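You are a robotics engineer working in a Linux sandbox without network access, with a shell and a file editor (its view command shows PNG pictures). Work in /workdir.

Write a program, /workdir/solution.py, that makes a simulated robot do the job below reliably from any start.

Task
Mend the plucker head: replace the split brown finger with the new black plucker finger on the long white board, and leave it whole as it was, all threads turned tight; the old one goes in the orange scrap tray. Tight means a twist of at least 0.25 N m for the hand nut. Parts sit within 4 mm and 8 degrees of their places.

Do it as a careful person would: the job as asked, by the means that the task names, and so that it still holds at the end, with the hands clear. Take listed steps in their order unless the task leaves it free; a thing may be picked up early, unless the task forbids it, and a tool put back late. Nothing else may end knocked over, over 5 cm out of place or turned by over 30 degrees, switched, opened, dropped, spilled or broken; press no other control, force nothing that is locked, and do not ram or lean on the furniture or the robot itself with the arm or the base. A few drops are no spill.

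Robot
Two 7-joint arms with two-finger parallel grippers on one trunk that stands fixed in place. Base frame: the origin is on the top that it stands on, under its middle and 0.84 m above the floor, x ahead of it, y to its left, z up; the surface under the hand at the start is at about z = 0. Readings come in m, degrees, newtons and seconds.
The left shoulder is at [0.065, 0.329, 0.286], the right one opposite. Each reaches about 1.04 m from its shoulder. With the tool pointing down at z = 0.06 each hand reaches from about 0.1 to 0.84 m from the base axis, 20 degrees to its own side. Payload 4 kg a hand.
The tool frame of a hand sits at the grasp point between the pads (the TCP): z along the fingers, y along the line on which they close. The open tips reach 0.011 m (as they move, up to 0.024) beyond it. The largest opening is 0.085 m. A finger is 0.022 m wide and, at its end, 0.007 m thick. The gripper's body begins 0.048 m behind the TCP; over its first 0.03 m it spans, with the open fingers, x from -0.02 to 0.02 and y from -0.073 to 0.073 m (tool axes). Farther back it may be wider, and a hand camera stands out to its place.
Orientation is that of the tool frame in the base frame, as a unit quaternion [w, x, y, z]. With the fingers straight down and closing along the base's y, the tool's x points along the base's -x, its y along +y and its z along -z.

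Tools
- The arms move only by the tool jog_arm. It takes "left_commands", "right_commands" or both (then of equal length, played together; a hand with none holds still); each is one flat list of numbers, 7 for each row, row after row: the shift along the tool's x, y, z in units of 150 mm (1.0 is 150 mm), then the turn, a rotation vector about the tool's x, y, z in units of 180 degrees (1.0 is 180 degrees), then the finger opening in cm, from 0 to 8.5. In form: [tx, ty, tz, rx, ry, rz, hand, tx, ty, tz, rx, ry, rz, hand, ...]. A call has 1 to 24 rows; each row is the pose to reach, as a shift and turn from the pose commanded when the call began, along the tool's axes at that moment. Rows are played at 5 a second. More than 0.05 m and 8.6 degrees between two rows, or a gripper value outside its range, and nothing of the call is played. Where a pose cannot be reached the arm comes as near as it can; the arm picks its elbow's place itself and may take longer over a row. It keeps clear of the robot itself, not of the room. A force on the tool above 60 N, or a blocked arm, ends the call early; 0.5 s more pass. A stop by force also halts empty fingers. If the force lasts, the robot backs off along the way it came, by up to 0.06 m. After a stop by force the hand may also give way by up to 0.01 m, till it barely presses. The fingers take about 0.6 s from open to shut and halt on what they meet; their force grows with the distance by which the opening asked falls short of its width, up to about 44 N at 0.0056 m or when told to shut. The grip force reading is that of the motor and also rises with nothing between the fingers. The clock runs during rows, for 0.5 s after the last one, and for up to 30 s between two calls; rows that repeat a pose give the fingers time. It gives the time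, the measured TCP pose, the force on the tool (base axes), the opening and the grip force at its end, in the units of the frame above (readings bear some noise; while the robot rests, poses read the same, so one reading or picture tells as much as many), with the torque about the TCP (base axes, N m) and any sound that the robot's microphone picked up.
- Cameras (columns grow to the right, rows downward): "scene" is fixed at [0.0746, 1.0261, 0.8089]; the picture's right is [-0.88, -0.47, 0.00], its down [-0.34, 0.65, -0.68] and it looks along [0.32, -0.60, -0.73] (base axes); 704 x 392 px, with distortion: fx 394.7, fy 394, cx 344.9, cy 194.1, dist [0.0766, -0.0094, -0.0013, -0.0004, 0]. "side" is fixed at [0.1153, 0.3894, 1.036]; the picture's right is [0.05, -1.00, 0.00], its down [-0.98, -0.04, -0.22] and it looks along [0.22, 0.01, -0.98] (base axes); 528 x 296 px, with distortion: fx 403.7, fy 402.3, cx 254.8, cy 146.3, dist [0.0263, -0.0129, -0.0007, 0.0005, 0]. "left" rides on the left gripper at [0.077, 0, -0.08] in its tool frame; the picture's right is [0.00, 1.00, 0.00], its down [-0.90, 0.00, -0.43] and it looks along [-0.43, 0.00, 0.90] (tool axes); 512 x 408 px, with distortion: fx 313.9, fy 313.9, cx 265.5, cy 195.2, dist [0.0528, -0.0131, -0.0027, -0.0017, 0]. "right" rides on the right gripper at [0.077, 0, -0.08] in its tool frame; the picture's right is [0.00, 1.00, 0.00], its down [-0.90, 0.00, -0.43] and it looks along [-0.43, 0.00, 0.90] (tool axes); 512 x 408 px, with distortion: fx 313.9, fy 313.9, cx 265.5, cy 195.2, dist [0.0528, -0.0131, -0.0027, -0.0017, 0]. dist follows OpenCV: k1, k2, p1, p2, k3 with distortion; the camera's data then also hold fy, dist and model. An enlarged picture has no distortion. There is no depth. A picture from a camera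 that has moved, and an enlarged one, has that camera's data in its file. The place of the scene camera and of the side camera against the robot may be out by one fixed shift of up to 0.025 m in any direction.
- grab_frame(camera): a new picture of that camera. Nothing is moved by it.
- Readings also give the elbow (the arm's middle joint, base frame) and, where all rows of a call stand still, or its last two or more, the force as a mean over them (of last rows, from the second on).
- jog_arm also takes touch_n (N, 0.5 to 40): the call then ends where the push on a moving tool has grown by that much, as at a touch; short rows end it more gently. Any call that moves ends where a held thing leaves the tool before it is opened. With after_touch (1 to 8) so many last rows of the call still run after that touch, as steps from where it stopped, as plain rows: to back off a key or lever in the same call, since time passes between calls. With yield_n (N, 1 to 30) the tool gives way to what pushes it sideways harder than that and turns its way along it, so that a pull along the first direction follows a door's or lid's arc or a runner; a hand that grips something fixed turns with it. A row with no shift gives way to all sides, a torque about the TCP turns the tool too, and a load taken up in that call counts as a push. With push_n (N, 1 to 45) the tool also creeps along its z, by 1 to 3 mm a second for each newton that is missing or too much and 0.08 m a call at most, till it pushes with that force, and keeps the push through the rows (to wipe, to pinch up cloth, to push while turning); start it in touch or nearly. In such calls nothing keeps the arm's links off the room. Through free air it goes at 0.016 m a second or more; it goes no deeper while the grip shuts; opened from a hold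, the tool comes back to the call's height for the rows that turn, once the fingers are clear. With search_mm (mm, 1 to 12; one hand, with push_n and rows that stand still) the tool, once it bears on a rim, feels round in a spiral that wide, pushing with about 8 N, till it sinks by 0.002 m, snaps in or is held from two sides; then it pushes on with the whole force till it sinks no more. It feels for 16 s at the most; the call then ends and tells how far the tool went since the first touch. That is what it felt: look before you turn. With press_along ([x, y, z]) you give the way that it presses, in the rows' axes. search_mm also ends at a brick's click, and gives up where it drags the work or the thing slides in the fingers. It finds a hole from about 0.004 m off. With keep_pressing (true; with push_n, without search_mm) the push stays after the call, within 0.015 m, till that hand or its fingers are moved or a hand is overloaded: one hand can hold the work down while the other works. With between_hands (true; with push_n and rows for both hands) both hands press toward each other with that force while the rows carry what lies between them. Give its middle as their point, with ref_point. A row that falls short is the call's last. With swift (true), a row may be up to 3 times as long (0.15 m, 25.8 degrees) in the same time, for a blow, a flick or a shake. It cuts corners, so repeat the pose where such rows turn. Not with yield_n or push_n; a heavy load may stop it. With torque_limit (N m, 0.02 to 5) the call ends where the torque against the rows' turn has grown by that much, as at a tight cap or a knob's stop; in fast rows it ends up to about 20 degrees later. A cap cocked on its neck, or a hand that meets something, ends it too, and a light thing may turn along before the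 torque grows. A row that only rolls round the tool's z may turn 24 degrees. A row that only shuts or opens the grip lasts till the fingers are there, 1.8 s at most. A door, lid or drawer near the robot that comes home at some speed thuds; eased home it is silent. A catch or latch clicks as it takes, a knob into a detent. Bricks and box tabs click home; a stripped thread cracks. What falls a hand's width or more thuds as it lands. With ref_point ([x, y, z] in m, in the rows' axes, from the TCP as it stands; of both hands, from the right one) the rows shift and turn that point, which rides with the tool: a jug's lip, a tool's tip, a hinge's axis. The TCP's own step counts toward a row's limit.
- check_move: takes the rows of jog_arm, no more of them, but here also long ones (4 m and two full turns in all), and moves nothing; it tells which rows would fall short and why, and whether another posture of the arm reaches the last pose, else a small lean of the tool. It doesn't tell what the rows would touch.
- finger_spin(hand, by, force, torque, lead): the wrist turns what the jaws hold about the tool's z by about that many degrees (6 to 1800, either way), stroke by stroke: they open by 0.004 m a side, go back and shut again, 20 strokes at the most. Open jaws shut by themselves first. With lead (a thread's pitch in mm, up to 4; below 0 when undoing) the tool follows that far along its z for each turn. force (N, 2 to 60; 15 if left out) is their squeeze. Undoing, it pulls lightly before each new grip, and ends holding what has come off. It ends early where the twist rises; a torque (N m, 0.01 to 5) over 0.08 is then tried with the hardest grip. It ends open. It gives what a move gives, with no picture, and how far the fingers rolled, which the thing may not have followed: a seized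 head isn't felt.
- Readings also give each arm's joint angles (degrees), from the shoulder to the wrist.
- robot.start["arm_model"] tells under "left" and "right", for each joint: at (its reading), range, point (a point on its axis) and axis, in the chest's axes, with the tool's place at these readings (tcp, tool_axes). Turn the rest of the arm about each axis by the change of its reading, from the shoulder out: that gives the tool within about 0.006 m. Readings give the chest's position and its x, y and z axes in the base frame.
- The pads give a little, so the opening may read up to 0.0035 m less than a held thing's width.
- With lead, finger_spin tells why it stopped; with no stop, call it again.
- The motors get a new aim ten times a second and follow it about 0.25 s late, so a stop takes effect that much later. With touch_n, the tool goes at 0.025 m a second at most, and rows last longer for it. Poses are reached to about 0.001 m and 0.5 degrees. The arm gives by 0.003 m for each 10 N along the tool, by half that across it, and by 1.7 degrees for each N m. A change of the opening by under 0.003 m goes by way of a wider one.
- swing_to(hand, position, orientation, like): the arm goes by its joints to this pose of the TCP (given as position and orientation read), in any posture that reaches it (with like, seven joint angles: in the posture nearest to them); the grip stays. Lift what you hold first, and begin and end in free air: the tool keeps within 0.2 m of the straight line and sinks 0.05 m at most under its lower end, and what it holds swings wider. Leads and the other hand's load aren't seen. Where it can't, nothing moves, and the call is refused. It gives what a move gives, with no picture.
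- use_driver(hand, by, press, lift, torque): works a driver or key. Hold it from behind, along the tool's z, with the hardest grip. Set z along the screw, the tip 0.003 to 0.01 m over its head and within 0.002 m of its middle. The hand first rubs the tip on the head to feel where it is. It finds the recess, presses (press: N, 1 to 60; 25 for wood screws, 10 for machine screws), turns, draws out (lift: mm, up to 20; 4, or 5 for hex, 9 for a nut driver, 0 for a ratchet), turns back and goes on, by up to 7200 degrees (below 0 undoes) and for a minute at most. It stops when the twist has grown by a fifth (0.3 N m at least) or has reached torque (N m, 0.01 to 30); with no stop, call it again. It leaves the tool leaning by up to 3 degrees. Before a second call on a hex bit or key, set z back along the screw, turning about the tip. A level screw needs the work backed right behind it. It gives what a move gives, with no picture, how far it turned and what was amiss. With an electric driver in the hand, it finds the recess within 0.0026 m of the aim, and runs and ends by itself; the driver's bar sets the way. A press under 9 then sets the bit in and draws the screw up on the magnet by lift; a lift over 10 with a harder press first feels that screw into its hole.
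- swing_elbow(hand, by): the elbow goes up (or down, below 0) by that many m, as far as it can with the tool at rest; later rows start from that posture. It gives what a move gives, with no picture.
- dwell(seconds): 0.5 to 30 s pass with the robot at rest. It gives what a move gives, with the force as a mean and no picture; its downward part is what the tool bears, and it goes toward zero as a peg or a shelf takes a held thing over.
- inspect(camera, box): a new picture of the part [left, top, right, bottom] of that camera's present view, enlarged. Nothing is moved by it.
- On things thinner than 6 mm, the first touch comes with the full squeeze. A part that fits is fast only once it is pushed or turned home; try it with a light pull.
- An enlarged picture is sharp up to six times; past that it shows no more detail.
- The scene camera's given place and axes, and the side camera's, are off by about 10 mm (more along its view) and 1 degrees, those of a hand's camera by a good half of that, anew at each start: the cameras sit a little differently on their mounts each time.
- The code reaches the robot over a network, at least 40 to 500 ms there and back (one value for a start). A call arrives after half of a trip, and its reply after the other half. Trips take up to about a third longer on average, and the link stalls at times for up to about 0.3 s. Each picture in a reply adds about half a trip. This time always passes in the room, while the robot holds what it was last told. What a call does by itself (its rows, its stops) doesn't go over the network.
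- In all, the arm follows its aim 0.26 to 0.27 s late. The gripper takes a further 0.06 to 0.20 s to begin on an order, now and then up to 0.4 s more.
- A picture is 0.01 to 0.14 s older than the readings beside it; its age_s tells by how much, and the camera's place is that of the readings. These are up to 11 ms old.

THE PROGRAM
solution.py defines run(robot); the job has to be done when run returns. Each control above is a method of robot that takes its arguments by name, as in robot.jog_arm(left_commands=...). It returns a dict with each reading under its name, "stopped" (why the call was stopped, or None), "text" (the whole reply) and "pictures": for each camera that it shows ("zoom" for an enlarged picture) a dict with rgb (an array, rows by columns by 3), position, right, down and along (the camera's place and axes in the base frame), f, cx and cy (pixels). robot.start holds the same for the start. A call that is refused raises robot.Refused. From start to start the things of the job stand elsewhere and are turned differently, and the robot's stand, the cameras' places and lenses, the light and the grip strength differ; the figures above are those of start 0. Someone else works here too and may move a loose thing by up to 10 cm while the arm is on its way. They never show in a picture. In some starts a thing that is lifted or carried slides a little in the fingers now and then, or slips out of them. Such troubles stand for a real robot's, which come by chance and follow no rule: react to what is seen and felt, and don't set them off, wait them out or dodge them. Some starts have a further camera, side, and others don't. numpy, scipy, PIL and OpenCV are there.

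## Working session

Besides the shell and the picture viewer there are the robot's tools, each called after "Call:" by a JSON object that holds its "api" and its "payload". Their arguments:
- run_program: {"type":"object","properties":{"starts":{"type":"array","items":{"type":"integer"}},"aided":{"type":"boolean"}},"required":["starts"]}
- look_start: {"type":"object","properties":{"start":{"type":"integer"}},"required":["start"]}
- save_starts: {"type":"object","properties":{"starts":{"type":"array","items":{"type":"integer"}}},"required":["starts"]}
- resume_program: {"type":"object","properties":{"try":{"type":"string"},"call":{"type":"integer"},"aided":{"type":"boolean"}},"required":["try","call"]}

Start 0 reads:
t: 0.0
left_position: [0.3736, 0.3951, 0.3703]
left_orientation: [0.001, 0.0, 1.0, 0.0]
left_ft_force: [-0.5, 0.4, 0.7]
left_moment: [0.02, 0.0, 0.0]
left_gripper_width: 0.0852
left_finger_force: 0.0
left_joint angles: [97.5, -31.8, 70.3, 95.5, 29.9, 95.4, 152.8]
left_elbow: [0.0994, 0.5416, 0.6479]
right_position: [0.3693, 0.0716, 0.3426]
right_orientation: [0.0, 0.0, 1.0, 0.0]
right_ft_force: [1.1, 0.9, 0.7]
right_moment: [0.04, -0.01, 0.02]
right_gripper_width: 0.0854
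right_finger_force: 0.0
right_joint angles: [56.3, 27.1, 7.3, 64.4, -3.3, 88.7, 130.2]
right_elbow: [0.1702, -0.1733, 0.6604]
chest position: [-0.0, 0.0001, 0.2856]
chest axes: [[1.0, 0.0, 0.0], [0.0, 1.0, 0.0], [0.0, 0.0, 1.0]]
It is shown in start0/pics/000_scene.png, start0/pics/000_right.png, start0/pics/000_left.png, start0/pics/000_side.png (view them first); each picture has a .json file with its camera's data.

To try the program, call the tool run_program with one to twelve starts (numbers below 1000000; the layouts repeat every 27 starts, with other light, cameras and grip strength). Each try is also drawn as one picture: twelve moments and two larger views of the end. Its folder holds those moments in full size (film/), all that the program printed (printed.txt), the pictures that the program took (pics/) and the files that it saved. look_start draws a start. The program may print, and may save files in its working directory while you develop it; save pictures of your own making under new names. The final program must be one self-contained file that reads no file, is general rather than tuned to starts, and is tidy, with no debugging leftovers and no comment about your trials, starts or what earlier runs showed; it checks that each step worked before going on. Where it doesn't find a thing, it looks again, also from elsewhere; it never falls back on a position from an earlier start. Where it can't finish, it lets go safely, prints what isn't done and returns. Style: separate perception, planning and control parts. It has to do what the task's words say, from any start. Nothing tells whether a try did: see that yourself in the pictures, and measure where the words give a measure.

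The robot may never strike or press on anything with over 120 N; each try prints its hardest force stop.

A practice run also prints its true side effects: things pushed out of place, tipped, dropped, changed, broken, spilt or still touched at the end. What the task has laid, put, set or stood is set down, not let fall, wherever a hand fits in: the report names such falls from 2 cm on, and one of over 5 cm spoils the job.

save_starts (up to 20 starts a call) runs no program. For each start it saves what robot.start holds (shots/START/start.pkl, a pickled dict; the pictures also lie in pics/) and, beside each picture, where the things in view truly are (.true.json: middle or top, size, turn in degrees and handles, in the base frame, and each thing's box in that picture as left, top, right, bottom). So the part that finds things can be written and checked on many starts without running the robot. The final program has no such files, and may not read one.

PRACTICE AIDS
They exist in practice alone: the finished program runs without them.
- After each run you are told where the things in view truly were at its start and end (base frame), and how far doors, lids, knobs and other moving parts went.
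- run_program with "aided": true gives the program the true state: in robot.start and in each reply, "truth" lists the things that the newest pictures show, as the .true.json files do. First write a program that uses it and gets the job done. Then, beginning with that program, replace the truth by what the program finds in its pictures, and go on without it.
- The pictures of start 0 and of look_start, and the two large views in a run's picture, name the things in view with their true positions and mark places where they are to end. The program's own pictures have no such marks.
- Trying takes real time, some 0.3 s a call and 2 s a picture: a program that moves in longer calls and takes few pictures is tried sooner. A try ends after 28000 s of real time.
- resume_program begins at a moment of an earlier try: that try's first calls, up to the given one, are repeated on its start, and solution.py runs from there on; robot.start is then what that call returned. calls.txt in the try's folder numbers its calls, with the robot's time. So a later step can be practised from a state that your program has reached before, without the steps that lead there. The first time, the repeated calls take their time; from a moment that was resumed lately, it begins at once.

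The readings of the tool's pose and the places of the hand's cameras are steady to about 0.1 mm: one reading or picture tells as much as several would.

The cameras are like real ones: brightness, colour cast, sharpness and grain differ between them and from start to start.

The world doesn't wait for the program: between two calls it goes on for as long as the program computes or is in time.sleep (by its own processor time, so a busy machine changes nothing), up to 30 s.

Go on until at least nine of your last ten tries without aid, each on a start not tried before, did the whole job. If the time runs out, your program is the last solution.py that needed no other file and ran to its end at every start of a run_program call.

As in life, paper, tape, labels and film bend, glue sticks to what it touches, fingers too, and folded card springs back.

```bash
cd /workdir; ls -laR . | head -50; cat start0/pics/*.json; nproc; python3 -V
```

```text
.:
total 16
drwxr-xr-x  4 agent agent 4096 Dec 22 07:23 .
drwxr-xr-x 22 root  root  4096 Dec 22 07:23 ..
drwxr-xr-x  2 agent agent 4096 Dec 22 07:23 pics
drwxr-xr-x  3 agent agent 4096 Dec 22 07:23 start0

./pics:
total 8
drwxr-xr-x 2 agent agent 4096 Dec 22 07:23 .
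drwxr-xr-x 4 agent agent 4096 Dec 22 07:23 ..

./start0:
total 12
drwxr-xr-x 3 agent agent 4096 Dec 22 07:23 .
drwxr-xr-x 4 agent agent 4096 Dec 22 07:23 ..
drwxr-xr-x 2 agent agent 4096 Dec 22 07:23 pics

./start0/pics:
total 1240
drwxr-xr-x 2 agent agent   4096 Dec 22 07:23 .
drwxr-xr-x 3 agent agent   4096 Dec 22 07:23 ..
-rw-r--r-- 1 agent agent    274 Jan  1  1970 000_left.json
-rw-r--r-- 1 agent agent 274972 Jan  1  1970 000_left.png
-rw-r--r-- 1 agent agent    277 Jan  1  1970 000_right.json
-rw-r--r-- 1 agent agent 272310 Jan  1  1970 000_right.png
-rw-r--r-- 1 agent agent    278 Jan  1  1970 000_scene.json
-rw-r--r-- 1 agent agent 454274 Jan  1  1970 000_scene.png
-rw-r--r-- 1 agent agent    275 Jan  1  1970 000_side.json
-rw-r--r-- 1 agent agent 234800 Jan  1  1970 000_side.png
{"position": [0.2971, 0.394, 0.4505], "right": [-0.0013, 1.0, 0.0001], "down": [0.9032, 0.0011, 0.4293], "along": [0.4293, 0.0006, -0.9032], "f": 313.9, "cx": 265.5, "cy": 195.2, "fy": 313.9, "dist": [0.0528, -0.0131, -0.0027, -0.0017, 0], "model": "radial", "age_s": 0.029}{"position": [0.2922, 0.0714, 0.4228], "right": [-0.0004, 1.0, -0.0003], "down": [0.9037, 0.0004, 0.4282], "along": [0.4282, -0.0002, -0.9037], "f": 313.9, "cx": 265.5, "cy": 195.2, "fy": 313.9, "dist": [0.0528, -0.0131, -0.0027, -0.0017, 0], "model": "radial", "age_s": 0.031}{"position": [0.0746, 1.0261, 0.8089], "right": [-0.884, -0.4674, 0.0], "down": [-0.3419, 0.6467, -0.6818], "along": [0.3187, -0.6027, -0.7315], "f": 394.7, "cx": 344.9, "cy": 194.1, "fy": 394.0, "dist": [0.0766, -0.0094, -0.0013, -0.0004, 0], "model": "radial", "age_s": 0.027}{"position": [0.1153, 0.3894, 1.036], "right": [0.046, -0.9989, 0.0], "down": [-0.9754, -0.0449, -0.2159], "along": [0.2157, 0.0099, -0.9764], "f": 403.7, "cx": 254.8, "cy":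 146.3, "fy": 402.3, "dist": [0.0263, -0.0129, -0.0007, 0.0005, 0], "model": "radial", "age_s": 0.039}2
Python 3.13.15
```

View /workdir/start0/pics/000_scene.png

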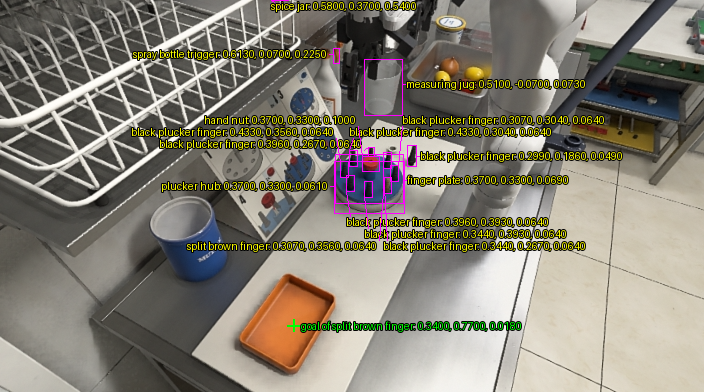

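View /workdir/start0/pics/000_right.png

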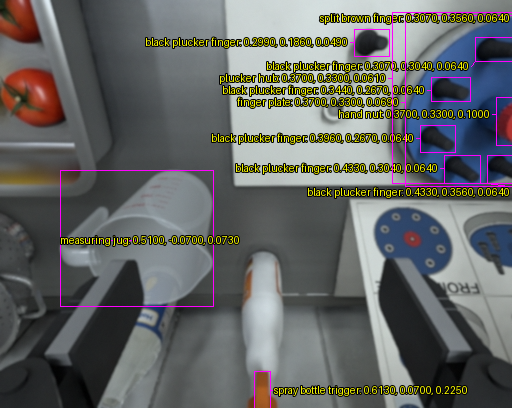

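View /workdir/start0/pics/000_left.png

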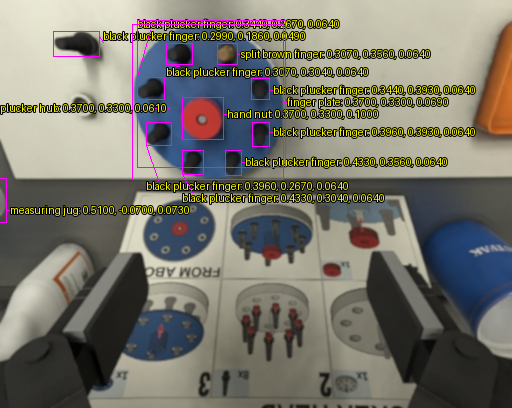

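View /workdir/start0/pics/000_side.png

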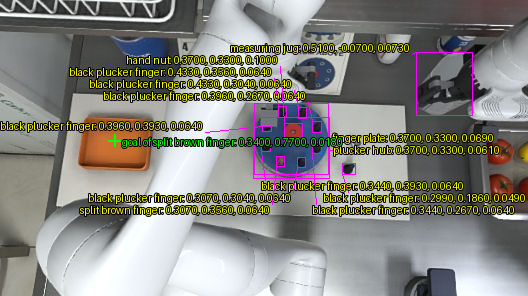

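Call:
{"api": "save_starts", "payload": {"starts": [0,1,2,3,4,5,6,7,8,9,10,11,12,13,14,15,16,17,18,19]}}

```text
shots/0: start.pkl, pics/000_scene.true.json, pics/000_right.true.json, pics/000_left.true.json, pics/000_side.true.json
shots/1: start.pkl, pics/000_scene.true.json, pics/000_right.true.json, pics/000_left.true.json, pics/000_side.true.json
shots/2: start.pkl, pics/000_scene.true.json, pics/000_right.true.json, pics/000_left.true.json, pics/000_side.true.json
shots/3: start.pkl, pics/000_scene.true.json, pics/000_right.true.json, pics/000_left.true.json, pics/000_side.true.json
shots/4: start.pkl, pics/000_scene.true.json, pics/000_right.true.json, pics/000_left.true.json, pics/000_side.true.json
shots/5: start.pkl, pics/000_scene.true.json, pics/000_right.true.json, pics/000_left.true.json, pics/000_side.true.json
shots/6: start.pkl, pics/000_scene.true.json, pics/000_right.true.json, pics/000_left.true.json, pics/000_side.true.json
shots/7: start.pkl, pics/000_scene.true.json, pics/000_right.true.json, pics/000_left.true.json, pics/000_side.true.json
shots/8: start.pkl, pics/000_scene.true.json, pics/000_right.true.json, pics/000_left.true.json, pics/000_side.true.json
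shots/9: start.pkl, pics/000_scene.true.json, pics/000_right.true.json, pics/000_left.true.json, pics/000_side.true.json
shots/10: start.pkl, pics/000_scene.true.json, pics/000_right.true.json, pics/000_left.true.json, pics/000_side.true.json
shots/11: start.pkl, pics/000_scene.true.json, pics/000_right.true.json, pics/000_left.true.json, pics/000_side.true.json
shots/12: start.pkl, pics/000_scene.true.json, pics/000_right.true.json, pics/000_left.true.json, pics/000_side.true.json
shots/13: start.pkl, pics/000_scene.true.json, pics/000_right.true.json, pics/000_left.true.json, pics/000_side.true.json
shots/14: start.pkl, pics/000_scene.true.json, pics/000_right.true.json, pics/000_left.true.json, pics/000_side.true.json
shots/15: start.pkl, pics/000_scene.true.json, pics/000_right.true.json, pics/000_left.true.json, pics/000_side.true.json
shots/16: start.pkl, pics/000_scene.true.json, pics/000_right.true.json, pics/000_left.true.json, pics/000_side.true.json
shots/17: start.pkl, pics/000_scene.true.json, pics/000_right.true.json, pics/000_left.true.json, pics/000_side.true.json
shots/18: start.pkl, pics/000_scene.true.json, pics/000_right.true.json, pics/000_left.true.json, pics/000_side.true.json
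shots/19: start.pkl, pics/000_scene.true.json, pics/000_right.true.json, pics/000_left.true.json, pics/000_side.true.json
```

Call:
{"api": "save_starts", "payload": {"starts": [20,21,22,23,24,25,26]}}

```text
shots/20: start.pkl, pics/000_scene.true.json, pics/000_right.true.json, pics/000_left.true.json, pics/000_side.true.json
shots/21: start.pkl, pics/000_scene.true.json, pics/000_right.true.json, pics/000_left.true.json, pics/000_side.true.json
shots/22: start.pkl, pics/000_scene.true.json, pics/000_right.true.json, pics/000_left.true.json, pics/000_side.true.json
shots/23: start.pkl, pics/000_scene.true.json, pics/000_right.true.json, pics/000_left.true.json, pics/000_side.true.json
shots/24: start.pkl, pics/000_scene.true.json, pics/000_right.true.json, pics/000_left.true.json, pics/000_side.true.json
shots/25: start.pkl, pics/000_scene.true.json, pics/000_right.true.json, pics/000_left.true.json, pics/000_side.true.json
shots/26: start.pkl, pics/000_scene.true.json, pics/000_right.true.json, pics/000_left.true.json, pics/000_side.true.json
```

```bash
cd /workdir; ls shots/0 shots/0/pics; cat shots/0/pics/000_scene.true.json; echo; cat shots/0/pics/000_left.true.json; python3 -c "
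import pickle
d=pickle.load(open('shots/0/start.pkl','rb'))
for k,v in d.items():
    if k=='pictures':
        for c,p in v.items(): print(c,{a:(b.shape if a=='rgb' else b) for a,b in p.items()})
    else: print(k,repr(v))
"
```

```text
shots/0:
pics
start.pkl

shots/0/pics:
000_left.json
000_left.png
000_left.true.json
000_right.json
000_right.png
000_right.true.json
000_scene.json
000_scene.png
000_scene.true.json
000_side.json
000_side.png
000_side.true.json
{"time_s": 0.0, "things": [{"name": "black plucker finger", "centre": [0.396, 0.267, 0.064], "size": [0.026, 0.026, 0.07], "yaw": -90.0, "tilt": 0, "foot_top_z": [0.029, 0.099], "box": [368, 147, 374, 156]}, {"name": "black plucker finger", "centre": [0.433, 0.304, 0.064], "size": [0.026, 0.026, 0.07], "yaw": -90.0, "tilt": 0, "foot_top_z": [0.029, 0.099], "box": [349, 150, 357, 166]}, {"name": "black plucker finger", "centre": [0.433, 0.356, 0.064], "size": [0.026, 0.026, 0.07], "yaw": -90.0, "tilt": 0, "foot_top_z": [0.029, 0.099], "box": [340, 161, 348, 177]}, {"name": "black plucker finger", "centre": [0.396, 0.393, 0.064], "size": [0.026, 0.026, 0.07], "yaw": -90.0, "tilt": 0, "foot_top_z": [0.029, 0.099], "box": [346, 175, 354, 191]}, {"name": "black plucker finger", "centre": [0.344, 0.393, 0.064], "size": [0.026, 0.026, 0.07], "yaw": -90.0, "tilt": 0, "foot_top_z": [0.029, 0.099], "box": [364, 181, 372, 197]}, {"name": "black plucker finger", "centre": [0.299, 0.186, 0.049], "size": [0.026, 0.026, 0.07], "yaw": -97.0, "tilt": 0, "foot_top_z": [0.014, 0.084], "box": [407, 145, 416, 166]}, {"name": "black plucker finger", "centre": [0.307, 0.304, 0.064], "size": [0.026, 0.026, 0.07], "yaw": -90.0, "tilt": 0, "foot_top_z": [0.029, 0.099], "box": [390, 165, 398, 181]}, {"name": "black plucker finger", "centre":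 [0.344, 0.267, 0.064], "size": [0.026, 0.026, 0.07], "yaw": -90.0, "tilt": 0, "foot_top_z": [0.029, 0.099], "box": [383, 152, 391, 168]}, {"name": "finger plate", "centre": [0.37, 0.33, 0.069], "size": [0.184, 0.184, 0.04], "yaw": -90.0, "tilt": 0, "foot_top_z": [0.049, 0.089], "box": [335, 154, 403, 203]}, {"name": "hand nut", "centre": [0.37, 0.33, 0.1], "size": [0.042, 0.04, 0.022], "yaw": -90.0, "tilt": 0, "foot_top_z": [0.089, 0.111], "box": [362, 156, 379, 171]}, {"name": "split brown finger", "centre": [0.307, 0.356, 0.064], "size": [0.026, 0.026, 0.07], "yaw": -90.0, "tilt": 0, "foot_top_z": [0.029, 0.099], "box": [383, 177, 391, 193]}, {"name": "plucker scrap", "top": [0.34, 0.77, 0.018], "size": [0.164, 0.124], "yaw": -90.0}, {"name": "spice jar", "centre": [0.58, 0.37, 0.54], "size": [0.043, 0.043, 0.1], "yaw": -90.0, "tilt": 0, "foot_top_z": [0.49, 0.59], "box": [271, -6, 288, 0]}, {"name": "spray bottle trigger", "centre": [0.613, 0.07, 0.225], "handles": [[0.606, 0.07, 0.22]], "moves": "turns", "axis": [0.0, -1.0, 0.0], "pivot": [0.617, 0.07, 0.248], "now": -0.0, "shut_open": [0.0, 20.0], "box": [333, 48, 339, 63]}, {"name": "measuring jug", "centre": [0.51, -0.07, 0.073], "size": [0.173, 0.12, 0.145], "yaw": -90.0, "tilt": 0, "foot_top_z": [0.0, 0.145], "handles": [[0.51, -0.15, 0.08]], "box": [364, 59, 402, 115]}, {"name": "plucker hub", "centre": [0.37, 0.33, 0.061], "size": [0.19, 0.19, 0.093], "yaw": -90.0, "tilt": 0, "foot_top_z": [0.014, 0.107], "box": [334, 161, 404, 213]}]}
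{"time_s": 0.0, "things": [{"name": "black plucker finger", "centre": [0.396, 0.267, 0.064], "size": [0.026, 0.026, 0.07], "yaw": -90.0, "tilt": 0, "foot_top_z": [0.029, 0.099], "box": [146, 122, 171, 145]}, {"name": "black plucker finger", "centre": [0.433, 0.304, 0.064], "size": [0.026, 0.026, 0.07], "yaw": -90.0, "tilt": 0, "foot_top_z": [0.029, 0.099], "box": [182, 150, 203, 174]}, {"name": "black plucker finger", "centre": [0.433, 0.356, 0.064], "size": [0.026, 0.026, 0.07], "yaw": -90.0, "tilt": 0, "foot_top_z": [0.029, 0.099], "box": [225, 150, 241, 175]}, {"name": "black plucker finger", "centre": [0.396, 0.393, 0.064], "size": [0.026, 0.026, 0.07], "yaw": -90.0, "tilt": 0, "foot_top_z": [0.029, 0.099], "box": [252, 122, 269, 146]}, {"name": "black plucker finger", "centre": [0.344, 0.393, 0.064], "size": [0.026, 0.026, 0.07], "yaw": -90.0, "tilt": 0, "foot_top_z": [0.029, 0.099], "box": [251, 78, 269, 99]}, {"name": "black plucker finger", "centre": [0.299, 0.186, 0.049], "size": [0.026, 0.026, 0.07], "yaw": -97.0, "tilt": 0, "foot_top_z": [0.014, 0.084], "box": [53, 31, 99, 56]}, {"name": "black plucker finger", "centre": [0.307, 0.304, 0.064], "size": [0.026, 0.026, 0.07], "yaw": -90.0, "tilt": 0, "foot_top_z": [0.029, 0.099], "box": [166, 43, 192, 64]}, {"name": "black plucker finger", "centre": [0.344, 0.267, 0.064], "size": [0.026, 0.026, 0.07], "yaw": -90.0, "tilt": 0, "foot_top_z": [0.029, 0.099], "box": [137, 77, 164, 99]}, {"name": "finger plate", "centre": [0.37, 0.33, 0.069], "size": [0.184, 0.184, 0.04], "yaw": -90.0, "tilt": 0, "foot_top_z": [0.049, 0.089], "box": [132, 24, 283, 179]}, {"name": "hand nut", "centre": [0.37, 0.33, 0.1], "size": [0.042, 0.04, 0.022], "yaw": -90.0, "tilt": 0, "foot_top_z": [0.089, 0.111], "box": [182, 97, 223, 139]}, {"name":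 "split brown finger", "centre": [0.307, 0.356, 0.064], "size": [0.026, 0.026, 0.07], "yaw": -90.0, "tilt": 0, "foot_top_z": [0.029, 0.099], "box": [217, 43, 237, 64]}, {"name": "plucker scrap", "top": [0.34, 0.77, 0.018], "size": [0.164, 0.124], "yaw": -90.0}, {"name": "spice jar", "centre": [0.58, 0.37, 0.54], "size": [0.043, 0.043, 0.1], "yaw": -90.0, "tilt": 0, "foot_top_z": [0.49, 0.59]}, {"name": "spray bottle trigger", "centre": [0.613, 0.07, 0.225], "handles": [[0.606, 0.07, 0.22]], "moves": "turns", "axis": [0.0, -1.0, 0.0], "pivot": [0.617, 0.07, 0.248], "now": -0.0, "shut_open": [0.0, 20.0]}, {"name": "measuring jug", "centre": [0.51, -0.07, 0.073], "size": [0.173, 0.12, 0.145], "yaw": -90.0, "tilt": 0, "foot_top_z": [0.0, 0.145], "handles": [[0.51, -0.15, 0.08]], "box": [-8, 178, 6, 222]}, {"name": "plucker hub", "centre": [0.37, 0.33, 0.061], "size": [0.19, 0.19, 0.093], "yaw": -90.0, "tilt": 0, "foot_top_z": [0.014, 0.107], "box": [137, 20, 285, 167]}]}stopped None
text 't: 0.0\nleft_position: [0.3736, 0.3951, 0.3703]\nleft_orientation: [0.001, 0.0, 1.0, 0.0]\nleft_ft_force: [-0.5, 0.4, 0.7]\nleft_moment: [0.02, 0.0, 0.0]\nleft_gripper_width: 0.0852\nleft_finger_force: 0.0\nleft_joint angles: [97.5, -31.8, 70.3, 95.5, 29.9, 95.4, 152.8]\nleft_elbow: [0.0994, 0.5416, 0.6479]\nright_position: [0.3693, 0.0716, 0.3426]\nright_orientation: [0.0, 0.0, 1.0, 0.0]\nright_ft_force: [1.1, 0.9, 0.7]\nright_moment: [0.04, -0.01, 0.02]\nright_gripper_width: 0.0854\nright_finger_force: 0.0\nright_joint angles: [56.3, 27.1, 7.3, 64.4, -3.3, 88.7, 130.2]\nright_elbow: [0.1702, -0.1733, 0.6604]\nchest position: [-0.0, 0.0001, 0.2856]\nchest axes: [[1.0, 0.0, 0.0], [0.0, 1.0, 0.0], [0.0, 0.0, 1.0]]'
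t 0.0
left_position [0.3736, 0.3951, 0.3703]
left_orientation [0.001, 0.0, 1.0, 0.0]
left_ft_force [-0.5, 0.4, 0.7]
left_moment [0.02, 0.0, 0.0]
left_gripper_width 0.0852
left_finger_force 0.0
left_joint angles [97.5, -31.8, 70.3, 95.5, 29.9, 95.4, 152.8]
left_elbow [0.0994, 0.5416, 0.6479]
right_position [0.3693, 0.0716, 0.3426]
right_orientation [0.0, 0.0, 1.0, 0.0]
right_ft_force [1.1, 0.9, 0.7]
right_moment [0.04, -0.01, 0.02]
right_gripper_width 0.0854
right_finger_force 0.0
right_joint angles [56.3, 27.1, 7.3, 64.4, -3.3, 88.7, 130.2]
right_elbow [0.1702, -0.1733, 0.6604]
chest position [-0.0, 0.0001, 0.2856]
chest axes [[1.0, 0.0, 0.0], [0.0, 1.0, 0.0], [0.0, 0.0, 1.0]]
scene {'position': array([0.0746, 1.0261, 0.8089]), 'right': array([-0.884 , -0.4674,  0.    ]), 'down': array([-0.3419,  0.6467, -0.6818]), 'along': array([ 0.3187, -0.6027, -0.7315]), 'f': 394.7, 'cx': 344.9, 'cy': 194.1, 'fy': 394.0, 'dist': array([ 0.0766, -0.0094, -0.0013, -0.0004,  0.    ]), 'model': 'radial', 'age_s': 0.027, 'rgb': (392, 704, 3)}
right {'position': array([0.2922, 0.0714, 0.4228]), 'right': array([-4.e-04,  1.e+00, -3.e-04]), 'down': array([9.037e-01, 4.000e-04, 4.282e-01]), 'along': array([ 4.282e-01, -2.000e-04, -9.037e-01]), 'f': 313.9, 'cx': 265.5, 'cy': 195.2, 'fy': 313.9, 'dist': array([ 0.0528, -0.0131, -0.0027, -0.0017,  0.    ]), 'model': 'radial', 'age_s': 0.031, 'rgb': (408, 512, 3)}
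left {'position': array([0.2971, 0.394 , 0.4505]), 'right': array([-1.3e-03,  1.0e+00,  1.0e-04]), 'down': array([0.9032, 0.0011, 0.4293]), 'along': array([ 4.293e-01,  6.000e-04, -9.032e-01]), 'f': 313.9, 'cx': 265.5, 'cy': 195.2, 'fy': 313.9, 'dist': array([ 0.0528, -0.0131, -0.0027, -0.0017,  0.    ]), 'model': 'radial', 'age_s': 0.029, 'rgb': (408, 512, 3)}
side {'position': array([0.1153, 0.3894, 1.036 ]), 'right': array([ 0.046 , -0.9989,  0.    ]), 'down': array([-0.9754, -0.0449, -0.2159]), 'along': array([ 0.2157,  0.0099, -0.9764]), 'f': 403.7, 'cx': 254.8, 'cy': 146.3, 'fy': 402.3, 'dist': array([ 0.0263, -0.0129, -0.0007,  0.0005,  0.    ]), 'model': 'radial', 'age_s': 0.039, 'rgb': (296, 528, 3)}
arm_model {'left': {'at': [97.53, -31.76, 70.35, 95.5, 29.89, 95.39, 152.76], 'range': [[-175.0, 175.0], [-126.0, 126.0], [-175.0, 175.0], [2.0, 145.0], [-175.0, 175.0], [-117.0, 117.0], [-175.0, 175.0]], 'point': [[0.06, 0.33, -0.1283], [0.0653, 0.3293, 0.0], [0.0862, 0.4382, 0.1789], [0.0979, 0.5432, 0.361], [0.2796, 0.4436, 0.3839], [0.3733, 0.3952, 0.3939], [0.3734, 0.3951, 0.2264]], 'axis': [[0.0, 0.0, -1.0], [0.9914, -0.1311, 0.0], [0.069, 0.5218, 0.8503], [0.4384, 0.7497, -0.4957], [0.8854, -0.4551, 0.0947], [0.4571, 0.8894, 0.0005], [0.001, 0.0001, -1.0]], 'slides': [False, False, False, False, False, False, False], 'tcp': [0.3736, 0.3951, 0.0844], 'tool_axes': [[-1.0, -0.0007, -0.001], [-0.0007, 1.0, 0.0001], [0.001, 0.0001, -1.0]]}, 'right': {'at': [56.3, 27.14, 7.26, 64.39, -3.3, 88.66, 130.24], 'range': [[-175.0, 175.0], [-126.0, 126.0], [-175.0, 175.0], [2.0, 145.0], [-175.0, 175.0], [-117.0, 117.0], [-175.0, 175.0]], 'point': [[0.06, -0.33, -0.1283], [0.0645, -0.333, 0.0], [0.123, -0.2567, 0.1872], [0.1714, -0.1727, 0.3741], [0.3012, -0.0096, 0.3688],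 [0.3695, 0.0714, 0.3663], [0.3693, 0.0715, 0.1989]], 'axis': [[0.0, 0.0, 1.0], [-0.8319, 0.5549, 0.0], [-0.2531, -0.3795, -0.8899], [-0.7629, 0.644, -0.0576], [-0.6459, -0.7631, 0.0235], [-0.7633, 0.6461, -0.0001], [0.0, 0.0001, 1.0]], 'slides': [False, False, False, False, False, False, False], 'tcp': [0.3693, 0.0715, 0.0568], 'tool_axes': [[-1.0, 0.0, 0.0], [0.0, 1.0, -0.0001], [0.0, -0.0001, -1.0]]}}
```

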